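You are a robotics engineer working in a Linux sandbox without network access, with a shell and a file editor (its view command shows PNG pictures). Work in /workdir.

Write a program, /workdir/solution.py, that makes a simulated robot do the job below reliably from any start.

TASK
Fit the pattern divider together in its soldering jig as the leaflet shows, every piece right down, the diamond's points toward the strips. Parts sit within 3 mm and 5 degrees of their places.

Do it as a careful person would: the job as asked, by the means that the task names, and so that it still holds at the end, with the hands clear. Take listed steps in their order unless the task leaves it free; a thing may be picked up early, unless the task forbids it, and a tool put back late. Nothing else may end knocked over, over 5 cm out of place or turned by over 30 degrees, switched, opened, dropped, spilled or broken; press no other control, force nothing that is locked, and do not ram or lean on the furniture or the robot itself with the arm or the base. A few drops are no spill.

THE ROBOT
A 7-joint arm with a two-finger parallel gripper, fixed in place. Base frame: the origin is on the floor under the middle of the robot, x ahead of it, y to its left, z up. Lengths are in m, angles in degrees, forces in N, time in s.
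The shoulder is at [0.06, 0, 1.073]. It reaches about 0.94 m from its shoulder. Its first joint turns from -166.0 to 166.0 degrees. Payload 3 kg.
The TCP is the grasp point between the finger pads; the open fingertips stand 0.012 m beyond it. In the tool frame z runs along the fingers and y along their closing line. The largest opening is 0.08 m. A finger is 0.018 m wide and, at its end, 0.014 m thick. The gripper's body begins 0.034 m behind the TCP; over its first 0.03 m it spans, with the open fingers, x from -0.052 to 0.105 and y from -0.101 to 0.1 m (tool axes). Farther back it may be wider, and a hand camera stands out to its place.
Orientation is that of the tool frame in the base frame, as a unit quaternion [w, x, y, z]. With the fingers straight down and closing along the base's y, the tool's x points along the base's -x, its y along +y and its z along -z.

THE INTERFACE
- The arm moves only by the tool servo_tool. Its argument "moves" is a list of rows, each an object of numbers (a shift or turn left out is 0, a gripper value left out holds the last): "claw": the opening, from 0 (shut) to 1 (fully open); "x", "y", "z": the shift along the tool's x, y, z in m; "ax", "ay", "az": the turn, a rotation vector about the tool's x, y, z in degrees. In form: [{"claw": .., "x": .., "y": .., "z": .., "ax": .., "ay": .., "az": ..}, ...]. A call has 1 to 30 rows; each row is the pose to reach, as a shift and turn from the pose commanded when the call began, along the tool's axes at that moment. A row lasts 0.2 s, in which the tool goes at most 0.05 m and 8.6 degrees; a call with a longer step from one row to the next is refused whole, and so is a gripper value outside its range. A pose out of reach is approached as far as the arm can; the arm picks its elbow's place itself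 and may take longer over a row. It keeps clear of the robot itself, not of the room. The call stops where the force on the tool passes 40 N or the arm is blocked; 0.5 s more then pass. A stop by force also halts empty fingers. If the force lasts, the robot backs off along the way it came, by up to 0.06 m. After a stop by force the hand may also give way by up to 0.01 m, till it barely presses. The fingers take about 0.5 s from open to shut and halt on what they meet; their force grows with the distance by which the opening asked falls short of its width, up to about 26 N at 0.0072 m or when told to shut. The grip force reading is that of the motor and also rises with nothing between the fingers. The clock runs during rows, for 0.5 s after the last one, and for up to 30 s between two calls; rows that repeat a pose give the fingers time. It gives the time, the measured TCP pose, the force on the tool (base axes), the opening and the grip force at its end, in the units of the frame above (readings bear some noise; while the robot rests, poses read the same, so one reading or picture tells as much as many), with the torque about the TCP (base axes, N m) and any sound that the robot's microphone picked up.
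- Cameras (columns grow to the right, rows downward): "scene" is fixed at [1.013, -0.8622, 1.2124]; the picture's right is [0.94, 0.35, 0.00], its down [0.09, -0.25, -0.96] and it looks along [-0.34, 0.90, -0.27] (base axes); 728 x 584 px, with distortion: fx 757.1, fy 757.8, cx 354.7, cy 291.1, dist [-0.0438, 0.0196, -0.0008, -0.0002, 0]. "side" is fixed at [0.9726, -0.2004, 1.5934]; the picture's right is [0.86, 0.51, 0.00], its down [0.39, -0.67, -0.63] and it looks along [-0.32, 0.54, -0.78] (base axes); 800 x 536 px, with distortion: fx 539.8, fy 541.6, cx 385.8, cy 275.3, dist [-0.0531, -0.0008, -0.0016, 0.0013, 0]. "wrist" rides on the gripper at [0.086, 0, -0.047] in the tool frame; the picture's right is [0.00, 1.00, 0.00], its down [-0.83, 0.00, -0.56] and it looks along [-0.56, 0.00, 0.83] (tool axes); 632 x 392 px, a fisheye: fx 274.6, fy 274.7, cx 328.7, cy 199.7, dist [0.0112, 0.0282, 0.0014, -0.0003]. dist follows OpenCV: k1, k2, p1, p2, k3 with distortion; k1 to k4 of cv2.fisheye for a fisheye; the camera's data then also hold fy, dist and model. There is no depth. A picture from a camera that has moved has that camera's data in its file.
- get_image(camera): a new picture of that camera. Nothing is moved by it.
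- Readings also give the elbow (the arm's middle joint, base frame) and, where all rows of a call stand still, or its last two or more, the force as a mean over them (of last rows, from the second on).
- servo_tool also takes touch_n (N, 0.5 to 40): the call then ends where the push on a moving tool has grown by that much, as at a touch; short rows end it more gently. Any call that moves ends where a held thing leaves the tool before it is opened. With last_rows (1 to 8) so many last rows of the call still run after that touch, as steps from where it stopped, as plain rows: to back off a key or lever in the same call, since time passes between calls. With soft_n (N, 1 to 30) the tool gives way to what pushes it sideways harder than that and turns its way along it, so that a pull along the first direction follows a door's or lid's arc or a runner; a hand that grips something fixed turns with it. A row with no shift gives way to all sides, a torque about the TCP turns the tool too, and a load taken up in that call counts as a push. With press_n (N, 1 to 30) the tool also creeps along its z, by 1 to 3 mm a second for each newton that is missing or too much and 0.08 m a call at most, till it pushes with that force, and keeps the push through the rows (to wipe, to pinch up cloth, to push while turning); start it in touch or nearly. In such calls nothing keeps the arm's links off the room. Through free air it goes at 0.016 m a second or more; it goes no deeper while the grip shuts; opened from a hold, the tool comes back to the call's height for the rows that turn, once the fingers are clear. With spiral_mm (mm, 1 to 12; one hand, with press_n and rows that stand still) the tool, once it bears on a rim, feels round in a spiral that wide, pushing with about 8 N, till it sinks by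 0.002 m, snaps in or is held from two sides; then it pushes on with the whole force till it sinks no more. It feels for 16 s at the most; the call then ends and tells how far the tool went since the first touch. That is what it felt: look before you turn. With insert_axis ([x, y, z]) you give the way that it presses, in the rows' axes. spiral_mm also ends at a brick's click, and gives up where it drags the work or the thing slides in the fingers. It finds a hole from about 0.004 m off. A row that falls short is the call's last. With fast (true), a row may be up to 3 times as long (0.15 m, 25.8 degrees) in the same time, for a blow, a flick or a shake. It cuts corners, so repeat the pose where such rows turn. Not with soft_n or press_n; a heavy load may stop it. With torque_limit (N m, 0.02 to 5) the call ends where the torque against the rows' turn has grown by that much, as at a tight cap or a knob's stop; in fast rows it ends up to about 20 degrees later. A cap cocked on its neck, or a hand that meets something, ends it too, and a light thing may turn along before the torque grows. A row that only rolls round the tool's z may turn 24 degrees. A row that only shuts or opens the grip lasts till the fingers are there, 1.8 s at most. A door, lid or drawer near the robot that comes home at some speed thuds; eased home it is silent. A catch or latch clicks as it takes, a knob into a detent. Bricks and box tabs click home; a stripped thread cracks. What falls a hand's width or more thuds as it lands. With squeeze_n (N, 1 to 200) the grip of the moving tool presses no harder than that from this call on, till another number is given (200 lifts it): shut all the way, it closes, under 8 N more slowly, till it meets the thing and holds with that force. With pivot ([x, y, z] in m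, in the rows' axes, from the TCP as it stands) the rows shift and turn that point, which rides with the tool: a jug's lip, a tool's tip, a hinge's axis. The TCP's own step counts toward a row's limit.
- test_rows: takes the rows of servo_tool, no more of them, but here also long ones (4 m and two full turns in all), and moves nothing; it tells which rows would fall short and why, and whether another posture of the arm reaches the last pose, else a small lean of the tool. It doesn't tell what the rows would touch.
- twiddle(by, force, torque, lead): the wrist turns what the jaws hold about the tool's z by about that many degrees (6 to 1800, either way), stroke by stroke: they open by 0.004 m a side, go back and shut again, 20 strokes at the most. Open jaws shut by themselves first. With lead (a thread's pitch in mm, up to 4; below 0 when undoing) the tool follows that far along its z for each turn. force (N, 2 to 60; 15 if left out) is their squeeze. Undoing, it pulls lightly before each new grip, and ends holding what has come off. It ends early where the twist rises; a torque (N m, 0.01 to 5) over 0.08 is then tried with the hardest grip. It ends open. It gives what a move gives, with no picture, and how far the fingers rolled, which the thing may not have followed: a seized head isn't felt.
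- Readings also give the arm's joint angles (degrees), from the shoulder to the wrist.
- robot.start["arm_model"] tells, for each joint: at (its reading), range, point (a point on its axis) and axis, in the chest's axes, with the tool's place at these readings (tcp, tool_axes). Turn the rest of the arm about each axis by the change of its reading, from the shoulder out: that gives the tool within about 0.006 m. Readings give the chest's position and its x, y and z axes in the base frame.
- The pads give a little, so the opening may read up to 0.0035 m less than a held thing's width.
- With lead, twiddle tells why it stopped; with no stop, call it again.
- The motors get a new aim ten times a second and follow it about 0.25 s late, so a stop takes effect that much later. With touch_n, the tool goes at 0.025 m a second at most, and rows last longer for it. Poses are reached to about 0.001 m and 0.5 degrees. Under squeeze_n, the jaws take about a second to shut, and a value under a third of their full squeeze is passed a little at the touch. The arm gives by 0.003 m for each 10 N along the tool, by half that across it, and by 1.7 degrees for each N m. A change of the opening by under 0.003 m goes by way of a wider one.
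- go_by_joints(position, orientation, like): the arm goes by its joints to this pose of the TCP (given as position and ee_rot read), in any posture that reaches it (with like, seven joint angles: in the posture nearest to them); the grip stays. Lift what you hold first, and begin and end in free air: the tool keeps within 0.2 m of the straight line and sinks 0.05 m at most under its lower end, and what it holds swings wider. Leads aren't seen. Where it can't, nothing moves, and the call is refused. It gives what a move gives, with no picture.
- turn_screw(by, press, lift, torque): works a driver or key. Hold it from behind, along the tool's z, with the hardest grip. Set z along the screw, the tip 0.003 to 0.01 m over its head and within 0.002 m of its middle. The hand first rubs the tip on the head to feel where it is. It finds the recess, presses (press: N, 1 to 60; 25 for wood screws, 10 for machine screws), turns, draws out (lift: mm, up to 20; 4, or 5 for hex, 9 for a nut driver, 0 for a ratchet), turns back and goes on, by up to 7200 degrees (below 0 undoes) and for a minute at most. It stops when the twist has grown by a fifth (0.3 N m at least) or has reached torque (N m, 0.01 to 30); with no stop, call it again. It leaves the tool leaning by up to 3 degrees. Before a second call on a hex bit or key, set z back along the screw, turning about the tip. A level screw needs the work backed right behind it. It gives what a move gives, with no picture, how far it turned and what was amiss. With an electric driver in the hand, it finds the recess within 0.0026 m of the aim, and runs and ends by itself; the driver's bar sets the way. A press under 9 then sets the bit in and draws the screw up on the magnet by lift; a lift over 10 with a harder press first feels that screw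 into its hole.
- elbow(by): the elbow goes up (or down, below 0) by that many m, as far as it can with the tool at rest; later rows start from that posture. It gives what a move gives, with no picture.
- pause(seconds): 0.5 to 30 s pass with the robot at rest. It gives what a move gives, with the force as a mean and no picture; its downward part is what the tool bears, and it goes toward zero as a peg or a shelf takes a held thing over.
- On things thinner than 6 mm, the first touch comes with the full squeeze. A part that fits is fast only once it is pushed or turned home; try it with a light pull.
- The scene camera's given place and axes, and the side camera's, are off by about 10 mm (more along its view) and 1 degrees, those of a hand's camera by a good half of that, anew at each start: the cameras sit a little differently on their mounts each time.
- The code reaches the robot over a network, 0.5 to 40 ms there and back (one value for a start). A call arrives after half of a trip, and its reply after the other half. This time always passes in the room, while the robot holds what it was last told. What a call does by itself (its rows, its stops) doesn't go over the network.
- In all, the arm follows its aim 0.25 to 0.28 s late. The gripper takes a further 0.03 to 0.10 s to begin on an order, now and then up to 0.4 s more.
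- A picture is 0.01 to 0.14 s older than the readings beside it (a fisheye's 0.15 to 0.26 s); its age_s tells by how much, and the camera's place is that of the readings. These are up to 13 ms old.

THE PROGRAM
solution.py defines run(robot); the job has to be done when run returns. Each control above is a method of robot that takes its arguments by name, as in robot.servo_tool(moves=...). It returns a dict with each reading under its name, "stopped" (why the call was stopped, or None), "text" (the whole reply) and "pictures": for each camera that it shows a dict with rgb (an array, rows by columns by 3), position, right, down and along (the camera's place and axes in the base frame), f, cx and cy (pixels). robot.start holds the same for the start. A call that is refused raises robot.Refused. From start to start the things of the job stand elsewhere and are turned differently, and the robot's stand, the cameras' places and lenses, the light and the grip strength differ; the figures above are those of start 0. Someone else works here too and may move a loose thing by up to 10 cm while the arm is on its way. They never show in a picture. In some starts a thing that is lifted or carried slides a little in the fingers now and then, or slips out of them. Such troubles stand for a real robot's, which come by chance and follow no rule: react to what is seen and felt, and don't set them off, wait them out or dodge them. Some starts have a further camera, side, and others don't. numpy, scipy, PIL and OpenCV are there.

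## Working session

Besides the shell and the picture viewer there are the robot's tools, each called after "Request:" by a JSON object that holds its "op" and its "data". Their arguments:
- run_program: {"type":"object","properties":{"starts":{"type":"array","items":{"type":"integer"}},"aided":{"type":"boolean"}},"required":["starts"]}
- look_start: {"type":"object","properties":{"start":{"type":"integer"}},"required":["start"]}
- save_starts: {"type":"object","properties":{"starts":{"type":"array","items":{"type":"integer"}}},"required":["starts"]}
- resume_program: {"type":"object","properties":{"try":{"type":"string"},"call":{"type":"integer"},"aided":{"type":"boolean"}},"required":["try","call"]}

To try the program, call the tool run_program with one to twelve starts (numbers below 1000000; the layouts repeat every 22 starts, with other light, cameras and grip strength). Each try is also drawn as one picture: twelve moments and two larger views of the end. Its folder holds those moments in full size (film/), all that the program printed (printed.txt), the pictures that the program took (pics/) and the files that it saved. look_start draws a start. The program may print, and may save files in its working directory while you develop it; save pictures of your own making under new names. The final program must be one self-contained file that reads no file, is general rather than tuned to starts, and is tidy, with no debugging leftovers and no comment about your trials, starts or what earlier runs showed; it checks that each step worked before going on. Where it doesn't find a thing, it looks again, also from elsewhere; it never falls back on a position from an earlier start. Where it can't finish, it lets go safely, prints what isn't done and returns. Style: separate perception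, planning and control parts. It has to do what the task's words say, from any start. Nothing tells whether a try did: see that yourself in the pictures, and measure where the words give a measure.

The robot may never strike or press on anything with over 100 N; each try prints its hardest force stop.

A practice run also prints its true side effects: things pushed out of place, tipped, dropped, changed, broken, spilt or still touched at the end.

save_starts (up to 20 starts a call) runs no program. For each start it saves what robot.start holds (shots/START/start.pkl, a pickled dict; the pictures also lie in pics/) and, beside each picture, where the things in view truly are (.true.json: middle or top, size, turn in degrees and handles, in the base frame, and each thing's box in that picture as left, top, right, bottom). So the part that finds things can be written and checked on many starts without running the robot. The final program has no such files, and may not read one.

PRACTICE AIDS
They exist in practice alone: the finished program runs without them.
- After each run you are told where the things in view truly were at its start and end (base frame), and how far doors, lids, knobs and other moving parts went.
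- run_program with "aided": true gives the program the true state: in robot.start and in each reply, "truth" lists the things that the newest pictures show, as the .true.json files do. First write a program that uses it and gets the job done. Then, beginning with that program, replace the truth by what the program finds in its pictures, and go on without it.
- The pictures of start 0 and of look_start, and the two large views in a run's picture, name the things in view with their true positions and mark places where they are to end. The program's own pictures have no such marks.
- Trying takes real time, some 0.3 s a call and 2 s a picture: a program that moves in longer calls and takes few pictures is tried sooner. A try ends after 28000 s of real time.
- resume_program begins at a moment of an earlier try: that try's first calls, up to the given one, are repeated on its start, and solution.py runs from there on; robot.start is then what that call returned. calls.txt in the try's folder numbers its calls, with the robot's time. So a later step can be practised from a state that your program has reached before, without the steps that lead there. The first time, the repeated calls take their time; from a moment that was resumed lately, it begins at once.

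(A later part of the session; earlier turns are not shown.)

Request:
{"op": "run_program", "data": {"starts": [27,29,34,35,36,37,38,39]}}

```text
start 27: the program ran to its end; ended at 635 s after 443 calls; force stops 0; side effects: none; picture: runs/026_start27/film.png
truly, at the start (base frame, m): soldering jig middle [0.608, 0.424, 0.765], turned -45.0 degrees; long brass strip middle [0.513, 0.682, 0.762], turned -45.0 degrees; tinned cross strip middle [0.753, 0.35, 0.762], turned 45.0 degrees; copper ring middle [0.223, 0.571, 0.758], turned -102.0 degrees; long brass strip middle [0.483, 0.653, 0.762], turned -45.0 degrees; tinned cross strip middle [0.783, 0.32, 0.762], turned 45.0 degrees; copper ring middle [0.335, 0.529, 0.762], turned -112.0 degrees; long brass strip middle [0.453, 0.623, 0.762], turned -45.0 degrees; tinned cross strip middle [0.812, 0.291, 0.762], turned 45.0 degrees; copper ring middle [0.353, 0.417, 0.758], turned 108.0 degrees; long brass strip middle [0.424, 0.593, 0.762], turned -45.0 degrees; tinned cross strip middle [0.842, 0.261, 0.762], turned 45.0 degrees; copper ring middle [0.625, 0.185, 0.762], turned 75.0 degrees; copper diamond middle [0.722, 0.193, 0.762], turned -106.0 degrees; bridge handle middle [0.81, 0.104, 0.776], turned -19.0 degrees
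truly, at the end (base frame, m): soldering jig middle [0.608, 0.424, 0.765], turned -45.0 degrees; long brass strip middle [0.555, 0.371, 0.782], turned -45.0 degrees; tinned cross strip middle [0.555, 0.477, 0.782], turned 45.0 degrees; copper ring middle [0.538, 0.424, 0.782], turned 168.0 degrees; long brass strip middle [0.59, 0.407, 0.782], turned -45.0 degrees; tinned cross strip middle [0.59, 0.442, 0.782], turned 45.0 degrees; copper ring middle [0.679, 0.423, 0.782], turned -141.0 degrees; long brass strip middle [0.626, 0.442, 0.782], turned -45.0 degrees; tinned cross strip middle [0.626, 0.406, 0.782], turned 45.0 degrees; copper ring middle [0.608, 0.352, 0.782], turned 132.0 degrees; long brass strip middle [0.661, 0.477, 0.782], turned -45.0 degrees; tinned cross strip middle [0.662, 0.371, 0.782], turned 45.0 degrees; copper ring middle [0.608, 0.494, 0.782], turned 108.0 degrees; copper diamond middle [0.609, 0.424, 0.782], turned -90.0 degrees; bridge handle middle [0.608, 0.424, 0.817], turned -45.0 degrees; divider board middle [0.601, 0.417, 0.75], turned -45.0 degrees
Mishap: the ring is not in the fingers.
Mishap: the ring is not in the fingers.
Mishap: the handle is not in the fingers.
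The divider is fitted together.

start 29: the program ran to its end; ended at 530 s after 353 calls; force stops 0; side effects: none; picture: runs/026_start29/film.png
truly, at the start (base frame, m): soldering jig middle [0.573, 0.389, 0.765], turned -45.0 degrees; long brass strip middle [0.477, 0.647, 0.762], turned -45.0 degrees; tinned cross strip middle [0.718, 0.315, 0.762], turned 45.0 degrees; copper ring middle [0.199, 0.613, 0.753], turned -106.0 degrees; long brass strip middle [0.448, 0.617, 0.762], turned -45.0 degrees; tinned cross strip middle [0.747, 0.285, 0.762], turned 45.0 degrees; copper ring middle [0.235, 0.5, 0.762], turned -35.0 degrees; long brass strip middle [0.418, 0.588, 0.762], turned -45.0 degrees; tinned cross strip middle [0.777, 0.255, 0.762], turned 45.0 degrees; copper ring middle [0.29, 0.4, 0.757], turned -110.0 degrees; long brass strip middle [0.388, 0.558, 0.762], turned -45.0 degrees; tinned cross strip middle [0.807, 0.226, 0.762], turned 45.0 degrees; copper ring middle [0.544, 0.153, 0.758], turned 131.0 degrees; copper diamond middle [0.596, 0.105, 0.759], turned -9.0 degrees; bridge handle middle [0.738, 0.057, 0.776], turned -25.0 degrees
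truly, at the end (base frame, m): soldering jig middle [0.573, 0.389, 0.765], turned -45.0 degrees; long brass strip middle [0.52, 0.335, 0.782], turned -45.0 degrees; tinned cross strip middle [0.519, 0.442, 0.782], turned 45.0 degrees; copper ring middle [0.572, 0.318, 0.782], turned -151.0 degrees; long brass strip middle [0.555, 0.371, 0.782], turned -45.0 degrees; tinned cross strip middle [0.555, 0.406, 0.782], turned 45.0 degrees; copper ring middle [0.643, 0.388, 0.782], turned -79.0 degrees; long brass strip middle [0.591, 0.406, 0.782], turned -45.0 degrees; tinned cross strip middle [0.59, 0.371, 0.782], turned 45.0 degrees; copper ring middle [0.502, 0.389, 0.782], turned -80.0 degrees; long brass strip middle [0.626, 0.442, 0.782], turned -45.0 degrees; tinned cross strip middle [0.626, 0.335, 0.782], turned 45.0 degrees; copper ring middle [0.571, 0.46, 0.782], turned 160.0 degrees; copper diamond middle [0.572, 0.388, 0.782], turned 0.0 degrees; bridge handle middle [0.572, 0.389, 0.817], turned -45.0 degrees; divider board middle [0.565, 0.382, 0.75], turned -45.0 degrees
The divider is fitted together.

start 34: the program ran to its end; ended at 536 s after 364 calls; force stops 0; side effects: none; picture: runs/026_start34/film.png
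truly, at the start (base frame, m): soldering jig middle [0.587, 0.392, 0.765], turned 127.0 degrees; long brass strip middle [0.513, 0.682, 0.762], turned -45.0 degrees; tinned cross strip middle [0.753, 0.35, 0.762], turned 45.0 degrees; copper ring middle [0.269, 0.59, 0.762], turned 35.0 degrees; long brass strip middle [0.483, 0.653, 0.762], turned -45.0 degrees; tinned cross strip middle [0.783, 0.32, 0.762], turned 45.0 degrees; copper ring middle [0.433, 0.518, 0.762], turned -63.0 degrees; long brass strip middle [0.453, 0.623, 0.762], turned -45.0 degrees; tinned cross strip middle [0.812, 0.291, 0.762], turned 45.0 degrees; copper ring middle [0.391, 0.421, 0.762], turned 38.0 degrees; long brass strip middle [0.424, 0.593, 0.762], turned -45.0 degrees; tinned cross strip middle [0.842, 0.261, 0.762], turned 45.0 degrees; copper ring middle [0.624, 0.171, 0.762], turned 69.0 degrees; copper diamond middle [0.742, 0.123, 0.762], turned 8.0 degrees; bridge handle middle [0.854, 0.192, 0.78], turned -45.0 degrees; divider board middle [0.601, 0.417, 0.75], turned -45.0 degrees
truly, at the end (base frame, m): soldering jig middle [0.587, 0.393, 0.765], turned 127.0 degrees; long brass strip middle [0.527, 0.348, 0.782], turned -53.0 degrees; tinned cross strip middle [0.543, 0.453, 0.782], turned 37.0 degrees; copper ring middle [0.518, 0.402, 0.782], turned -5.0 degrees; long brass strip middle [0.567, 0.378, 0.782], turned -53.0 degrees; tinned cross strip middle [0.573, 0.413, 0.782], turned 37.0 degrees; copper ring middle [0.578, 0.322, 0.782], turned -87.0 degrees; long brass strip middle [0.608, 0.408, 0.782], turned -53.0 degrees; tinned cross strip middle [0.603, 0.372, 0.782], turned 37.0 degrees; copper ring middle [0.598, 0.462, 0.782], turned 30.0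 degrees; long brass strip middle [0.648, 0.438, 0.782], turned -53.0 degrees; tinned cross strip middle [0.632, 0.333, 0.782], turned 37.0 degrees; copper ring middle [0.657, 0.382, 0.782], turned 91.0 degrees; copper diamond middle [0.588, 0.393, 0.782], turned 82.0 degrees; bridge handle middle [0.588, 0.392, 0.817], turned -53.0 degrees; divider board middle [0.602, 0.418, 0.75], turned -45.0 degrees
The divider is fitted together.

start 35: the program ran to its end; ended at 659 s after 455 calls; force stops 0; side effects: none; picture: runs/026_start35/film.png
truly, at the start (base frame, m): soldering jig middle [0.608, 0.424, 0.765], turned -45.0 degrees; long brass strip middle [0.513, 0.682, 0.762], turned -45.0 degrees; tinned cross strip middle [0.753, 0.35, 0.762], turned 45.0 degrees; copper ring middle [0.235, 0.596, 0.758], turned 127.0 degrees; long brass strip middle [0.483, 0.653, 0.762], turned -45.0 degrees; tinned cross strip middle [0.783, 0.32, 0.762], turned 45.0 degrees; copper ring middle [0.313, 0.558, 0.762], turned -11.0 degrees; long brass strip middle [0.453, 0.623, 0.762], turned -45.0 degrees; tinned cross strip middle [0.812, 0.291, 0.762], turned 45.0 degrees; copper ring middle [0.391, 0.433, 0.762], turned 86.0 degrees; long brass strip middle [0.424, 0.593, 0.762], turned -45.0 degrees; tinned cross strip middle [0.842, 0.261, 0.762], turned 45.0 degrees; copper ring middle [0.644, 0.179, 0.762], turned 127.0 degrees; copper diamond middle [0.753, 0.173, 0.762], turned -148.0 degrees; bridge handle middle [0.906, 0.254, 0.776], turned -40.0 degrees; divider board middle [0.601, 0.417, 0.75], turned -45.0 degrees
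truly, at the end (base frame, m): soldering jig middle [0.608, 0.425, 0.765], turned -45.0 degrees; long brass strip middle [0.555, 0.371, 0.782], turned 135.0 degrees; tinned cross strip middle [0.556, 0.477, 0.782], turned 45.0 degrees; copper ring middle [0.537, 0.425, 0.782], turned 65.0 degrees; long brass strip middle [0.591, 0.406, 0.782], turned -45.0 degrees; tinned cross strip middle [0.591, 0.442, 0.782], turned 45.0 degrees; copper ring middle [0.608, 0.354, 0.782], turned -40.0 degrees; long brass strip middle [0.626, 0.442, 0.782], turned -45.0 degrees; tinned cross strip middle [0.626, 0.407, 0.782], turned 45.0 degrees; copper ring middle [0.678, 0.425, 0.782], turned 71.0 degrees; long brass strip middle [0.661, 0.478, 0.782], turned -45.0 degrees; tinned cross strip middle [0.662, 0.371, 0.782], turned 45.0 degrees; copper ring middle [0.608, 0.495, 0.782], turned 157.0 degrees; copper diamond middle [0.609, 0.425, 0.782], turned -89.0 degrees; bridge handle middle [0.608, 0.424, 0.817], turned -45.0 degrees; divider board middle [0.601, 0.417, 0.75], turned -45.0 degrees
Mishap: the long strip is not in the fingers.
Mishap: the long strip is not in the fingers.
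The divider is fitted together.

start 36: the program ran to its end; ended at 508 s after 343 calls; force stops 0; side effects: none; picture: runs/026_start36/film.png
truly, at the start (base frame, m): soldering jig middle [0.608, 0.424, 0.765], turned -45.0 degrees; long brass strip middle [0.513, 0.682, 0.762], turned -45.0 degrees; tinned cross strip middle [0.753, 0.35, 0.762], turned 45.0 degrees; copper ring middle [0.317, 0.614, 0.762], turned -72.0 degrees; long brass strip middle [0.483, 0.653, 0.762], turned -45.0 degrees; tinned cross strip middle [0.783, 0.32, 0.762], turned 45.0 degrees; copper ring middle [0.385, 0.566, 0.762], turned -52.0 degrees; long brass strip middle [0.453, 0.623, 0.762], turned -45.0 degrees; tinned cross strip middle [0.812, 0.291, 0.762], turned 45.0 degrees; copper ring middle [0.43, 0.385, 0.762], turned -165.0 degrees; long brass strip middle [0.424, 0.593, 0.762], turned -45.0 degrees; tinned cross strip middle [0.842, 0.261, 0.762], turned 45.0 degrees; copper ring middle [0.672, 0.252, 0.762], turned -156.0 degrees; copper diamond middle [0.673, 0.158, 0.762], turned -153.0 degrees; bridge handle middle [0.854, 0.192, 0.78], turned -45.0 degrees
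truly, at the end (base frame, m): soldering jig middle [0.608, 0.424, 0.765], turned -45.0 degrees; long brass strip middle [0.555, 0.371, 0.782], turned -45.0 degrees; tinned cross strip middle [0.555, 0.477, 0.782], turned 45.0 degrees; copper ring middle [0.537, 0.424, 0.782], turned -87.0 degrees; long brass strip middle [0.59, 0.407, 0.782], turned -45.0 degrees; tinned cross strip middle [0.59, 0.442, 0.782], turned 45.0 degrees; copper ring middle [0.608, 0.495, 0.782], turned -67.0 degrees; long brass strip middle [0.626, 0.442, 0.782], turned -45.0 degrees; tinned cross strip middle [0.626, 0.407, 0.782], turned 45.0 degrees; copper ring middle [0.678, 0.424, 0.782], turned 180.0 degrees; long brass strip middle [0.661, 0.477, 0.782], turned -45.0 degrees; tinned cross strip middle [0.661, 0.371, 0.782], turned 45.0 degrees; copper ring middle [0.608, 0.354, 0.782], turned -157.0 degrees; copper diamond middle [0.607, 0.425, 0.782], turned -90.0 degrees; bridge handle middle [0.608, 0.425, 0.817], turned -45.0 degrees; divider board middle [0.601, 0.417, 0.75], turned -45.0 degrees
The divider is fitted together.

start 37: the program ran to its end; ended at 520 s after 352 calls; force stops 0; side effects: none; picture: runs/026_start37/film.png
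truly, at the start (base frame, m): soldering jig middle [0.573, 0.389, 0.765], turned -45.0 degrees; long brass strip middle [0.477, 0.647, 0.762], turned -45.0 degrees; tinned cross strip middle [0.718, 0.315, 0.762], turned 45.0 degrees; copper ring middle [0.268, 0.6, 0.762], turned 40.0 degrees; long brass strip middle [0.448, 0.617, 0.762], turned -45.0 degrees; tinned cross strip middle [0.747, 0.285, 0.762], turned 45.0 degrees; copper ring middle [0.245, 0.486, 0.762], turned 72.0 degrees; long brass strip middle [0.418, 0.588, 0.762], turned -45.0 degrees; tinned cross strip middle [0.777, 0.255, 0.762], turned 45.0 degrees; copper ring middle [0.373, 0.387, 0.762], turned 50.0 degrees; long brass strip middle [0.388, 0.558, 0.762], turned -45.0 degrees; tinned cross strip middle [0.807, 0.226, 0.762], turned 45.0 degrees; copper ring middle [0.515, 0.243, 0.762], turned 50.0 degrees; copper diamond middle [0.616, 0.09, 0.759], turned 158.0 degrees; bridge handle middle [0.792, 0.07, 0.776], turned 178.0 degrees; divider board middle [0.566, 0.382, 0.75], turned -45.0 degrees
truly, at the end (base frame, m): soldering jig middle [0.573, 0.389, 0.765], turned -45.0 degrees; long brass strip middle [0.52, 0.336, 0.782], turned -45.0 degrees; tinned cross strip middle [0.52, 0.442, 0.782], turned 45.0 degrees; copper ring middle [0.504, 0.388, 0.782], turned 9.0 degrees; long brass strip middle [0.556, 0.371, 0.782], turned -45.0 degrees; tinned cross strip middle [0.556, 0.406, 0.782], turned 45.0 degrees; copper ring middle [0.572, 0.319, 0.782], turned 26.0 degrees; long brass strip middle [0.591, 0.406, 0.782], turned -45.0 degrees; tinned cross strip middle [0.591, 0.371, 0.782], turned 45.0 degrees; copper ring middle [0.574, 0.46, 0.782], turned 50.0 degrees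; long brass strip middle [0.626, 0.442, 0.782], turned -45.0 degrees; tinned cross strip middle [0.627, 0.336, 0.782], turned 45.0 degrees; copper ring middle [0.643, 0.389, 0.782], turned 50.0 degrees; copper diamond middle [0.573, 0.389, 0.782], turned -180.0 degrees; bridge handle middle [0.573, 0.388, 0.817], turned 135.0 degrees; divider board middle [0.566, 0.382, 0.75], turned -45.0 degrees
The divider is fitted together.

start 38: the program ran to its end; ended at 543 s after 366 calls; force stops 0; side effects: none; picture: runs/026_start38/film.png
truly, at the start (base frame, m): soldering jig middle [0.499, 0.366, 0.765], turned -143.0 degrees; long brass strip middle [0.442, 0.682, 0.762], turned -45.0 degrees; tinned cross strip middle [0.682, 0.35, 0.762], turned 45.0 degrees; copper ring middle [0.209, 0.54, 0.762], turned -41.0 degrees; long brass strip middle [0.412, 0.653, 0.762], turned -45.0 degrees; tinned cross strip middle [0.712, 0.32, 0.762], turned 45.0 degrees; copper ring middle [0.269, 0.46, 0.762], turned 101.0 degrees; long brass strip middle [0.383, 0.623, 0.762], turned -45.0 degrees; tinned cross strip middle [0.742, 0.291, 0.762], turned 45.0 degrees; copper ring middle [0.355, 0.472, 0.762], turned -45.0 degrees; long brass strip middle [0.353, 0.593, 0.762], turned -45.0 degrees; tinned cross strip middle [0.771, 0.261, 0.762], turned 45.0 degrees; copper ring middle [0.583, 0.237, 0.762], turned -45.0 degrees; copper diamond middle [0.638, 0.197, 0.762], turned -129.0 degrees; bridge handle middle [0.75, 0.155, 0.78], turned -29.0 degrees; divider board middle [0.53, 0.417, 0.75], turned -45.0 degrees
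truly, at the end (base frame, m): soldering jig middle [0.499, 0.366, 0.765], turned -143.0 degrees; long brass strip middle [0.455, 0.427, 0.782], turned -143.0 degrees; tinned cross strip middle [0.56, 0.412, 0.782], turned 127.0 degrees; copper ring middle [0.57, 0.357, 0.782], turned -81.0 degrees; long brass strip middle [0.484, 0.387, 0.782], turned -143.0 degrees; tinned cross strip middle [0.52, 0.382, 0.782], turned 127.0 degrees; copper ring middle [0.509, 0.437, 0.782], turned 93.0 degrees; long brass strip middle [0.514, 0.347, 0.782], turned -143.0 degrees; tinned cross strip middle [0.479, 0.352, 0.782], turned 127.0 degrees; copper ring middle [0.429, 0.377, 0.782], turned -53.0 degrees; long brass strip middle [0.544, 0.307, 0.782], turned -143.0 degrees; tinned cross strip middle [0.439, 0.322, 0.782], turned 127.0 degrees; copper ring middle [0.49, 0.298, 0.782], turned -38.0 degrees; copper diamond middle [0.499, 0.366, 0.782], turned -98.0 degrees; bridge handle middle [0.5, 0.367, 0.817], turned 36.0 degrees; divider board middle [0.53, 0.417, 0.75], turned -45.0 degrees
The divider is fitted together.

start 39: the program ran to its end; ended at 546 s after 370 calls; force stops 0; side effects: none; picture: runs/026_start39/film.png
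truly, at the start (base frame, m): soldering jig middle [0.608, 0.424, 0.765], turned -45.0 degrees; long brass strip middle [0.513, 0.682, 0.762], turned -45.0 degrees; tinned cross strip middle [0.753, 0.35, 0.762], turned 45.0 degrees; copper ring middle [0.242, 0.678, 0.753], turned -127.0 degrees; long brass strip middle [0.483, 0.653, 0.762], turned -45.0 degrees; tinned cross strip middle [0.783, 0.32, 0.762], turned 45.0 degrees; copper ring middle [0.358, 0.595, 0.762], turned 64.0 degrees; long brass strip middle [0.453, 0.623, 0.762], turned -45.0 degrees; tinned cross strip middle [0.812, 0.291, 0.762], turned 45.0 degrees; copper ring middle [0.388, 0.419, 0.762], turned 46.0 degrees; long brass strip middle [0.424, 0.593, 0.762], turned -45.0 degrees; tinned cross strip middle [0.842, 0.261, 0.762], turned 45.0 degrees; copper ring middle [0.626, 0.184, 0.762], turned -3.0 degrees; copper diamond middle [0.725, 0.146, 0.762], turned 64.0 degrees; bridge handle middle [0.815, 0.093, 0.776], turned -67.0 degrees; divider board middle [0.601, 0.417, 0.75], turned -45.0 degrees
truly, at the end (base frame, m): soldering jig middle [0.609, 0.425, 0.765], turned -45.0 degrees; long brass strip middle [0.556, 0.372, 0.782], turned -45.0 degrees; tinned cross strip middle [0.556, 0.478, 0.782], turned 45.0 degrees; copper ring middle [0.537, 0.425, 0.782], turned -156.0 degrees; long brass strip middle [0.591, 0.407, 0.782], turned -45.0 degrees; tinned cross strip middle [0.591, 0.443, 0.782], turned 45.0 degrees; copper ring middle [0.608, 0.354, 0.782], turned 30.0 degrees; long brass strip middle [0.626, 0.442, 0.782], turned -45.0 degrees; tinned cross strip middle [0.626, 0.407, 0.782], turned 45.0 degrees; copper ring middle [0.679, 0.424, 0.782], turned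 32.0 degrees; long brass strip middle [0.662, 0.478, 0.782], turned -45.0 degrees; tinned cross strip middle [0.662, 0.371, 0.782], turned 45.0 degrees; copper ring middle [0.609, 0.494, 0.782], turned 28.0 degrees; copper diamond middle [0.609, 0.426, 0.782], turned 88.0 degrees; bridge handle middle [0.609, 0.425, 0.817], turned -45.0 degrees; divider board middle [0.602, 0.418, 0.75], turned -45.0 degrees
Mishap: the ring is not in the fingers.
The divider is fitted together.
```

```bash
cd /workdir; ls runs/025_start29/pics | tr '\n' ' ' | sed 's/_wrist.json//g;s/[0-9]*_wrist.png//g' | cut -c1-900; ls runs/025_start29/.link | head -3; ls runs/025_start29/.link | wc -l; tail -22 runs/025_start29/log.txt | cut -c1-160; python3 - <<'E'
import cv2,numpy as np,glob
F=sorted(glob.glob('runs/025_start29/pics/*_wrist.png')); F=[f for f in F if int(f.split('/')[-1][:3])>226][:6]
I=[cv2.imread(f) for f in F]
for i,f in zip(I,F): cv2.putText(i,f.split('/')[-1][:3],(5,20),0,.7,(0,255,255),2)
cv2.imwrite('v/a.png',np.vstack([np.hstack(I[:3]),np.hstack(I[3:6])]))
E
```

```text
000_scene.json 000_scene.png 000_side.json 000_side.png 000  003  007  011  015  019  023  026  030  033  037  040  044  048  058  071  081  084  088  091  095  104  115  124  137  147  150  153  157  160  169  181  184  187  191  195  204  215  223  234  243  252  262  265  268  272  275  278  282  285  288  292  295  298  303  306  309  312  316  319  322  325  330  333  336  339  344  347  350  353  
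answer0
answer1
answer10
632
180 feel insert 4 T [ 0.5  0.6 13.7] [-0.6 -0.5 -0.4] [-3.  1.  5.]
181 feel insert 10 - [-0.3 -0.2  3. ] [-0.6 -1.1  4.6] [-9. 12. -1.]
183 next_plan seat cross strip [747.9 285.8 761.9] tilt 2 cost 0.5 hold [0. 0. 6.] lean 0 roll 0 j7 -22 0.3s
186 confirm True cross strip [747.7 286.1 761.9] 1.05 0.85 0.99 2263 
190 take w 1.8
194 in_hand [ 0.1  0.4 -0.7  0.  -0.1  0.1]
198 feel insert 4 T [-0.1 -0.1  3.5] [0.  0.7 0.4] [ 3. -4.  2.]
200 next_plan seat cross strip [777.1 256.5 761.9] tilt 1 cost 0.3 hold [0. 0. 6.] lean 0 roll 0 j7 -25 0.2s
204 confirm True cross strip [777.  256.6 761.9] 0.95 0.82 0.99 2116 
208 take w 1.6
212 in_hand [0.1 0.1 1.3 0.1 0.5 0. ]
216 feel insert 4 T [-0.7  0.1  3. ] [ 0.3 -1.1 -0.3] [ 3. -7.  5.]
218 next_plan seat cross strip [806.4 226.9 761.9] tilt 1 cost 1.3 hold [ 0.  0. 13.] lean 0 roll 0 j7 -28 0.1s
221 confirm True cross strip [806.9 226.8 761.9] 1.02 0.95 0.98 2273 
225 take w 1.3
227 MISHAP in seat the cross strip is not in the fingers [628.2 338.1 844.4]
239 update [628.2 338.1 844.4] missing ['cross strip'] 3.6s
251 update [806.4 226.9 761.9] missing ['cross strip'] 2.5s
263 update [573.  390.2 748.9] missing ['cross strip'] 3.6s
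276 update [724.3 191.2 748.9] missing ['cross strip'] 2.4s
288 update [421.6 589.2 748.9] missing ['cross strip'] 1.7s
301 update [827.2  55.9 748.9] missing ['cross strip'] 1.0s
```

View /workdir/v/a.png

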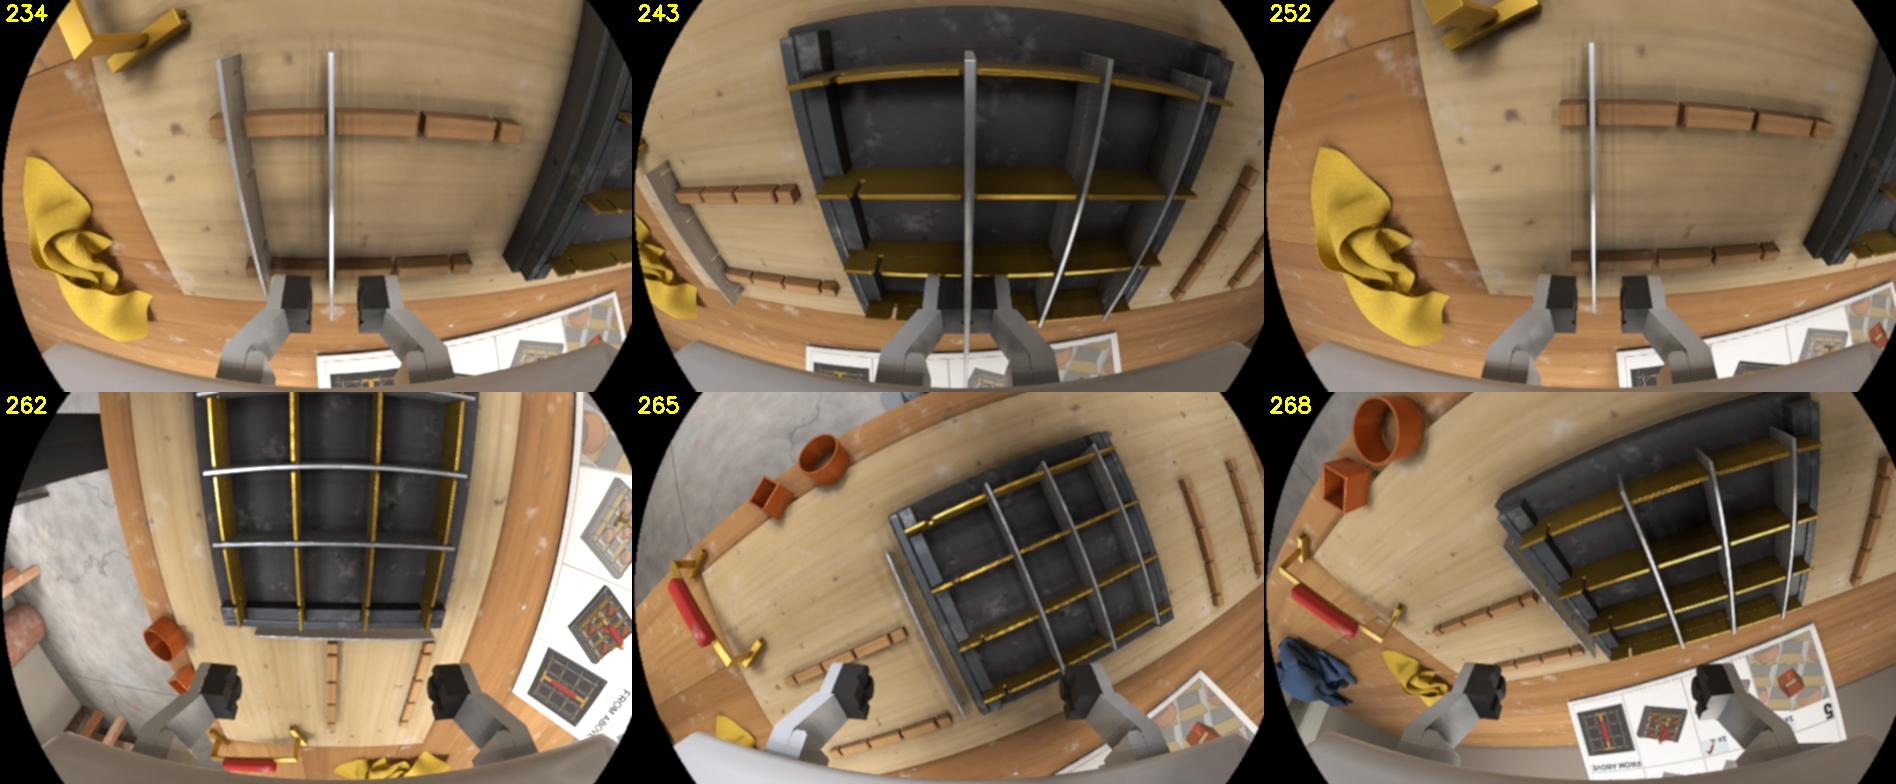

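```bash
cd /workdir && wc -l src/*.py && ls runs | tail -30
```

```text
   164 src/a_geom.py
   193 src/b_models.py
   205 src/c_percep.py
    94 src/d1_fit.py
   265 src/d2_find.py
   248 src/d3_world.py
   515 src/e_plan.py
   335 src/f_control.py
   200 src/g_job.py
  2219 total
020_start12
021_start14
021_start15
021_start17
021_start18
021_start19
021_start20
021_start21
022_start20
024_start20
025_start22
025_start23
025_start24
025_start25
025_start26
025_start27
025_start28
025_start29
025_start30
025_start31
025_start32
025_start33
026_start27
026_start29
026_start34
026_start35
026_start36
026_start37
026_start38
026_start39
```

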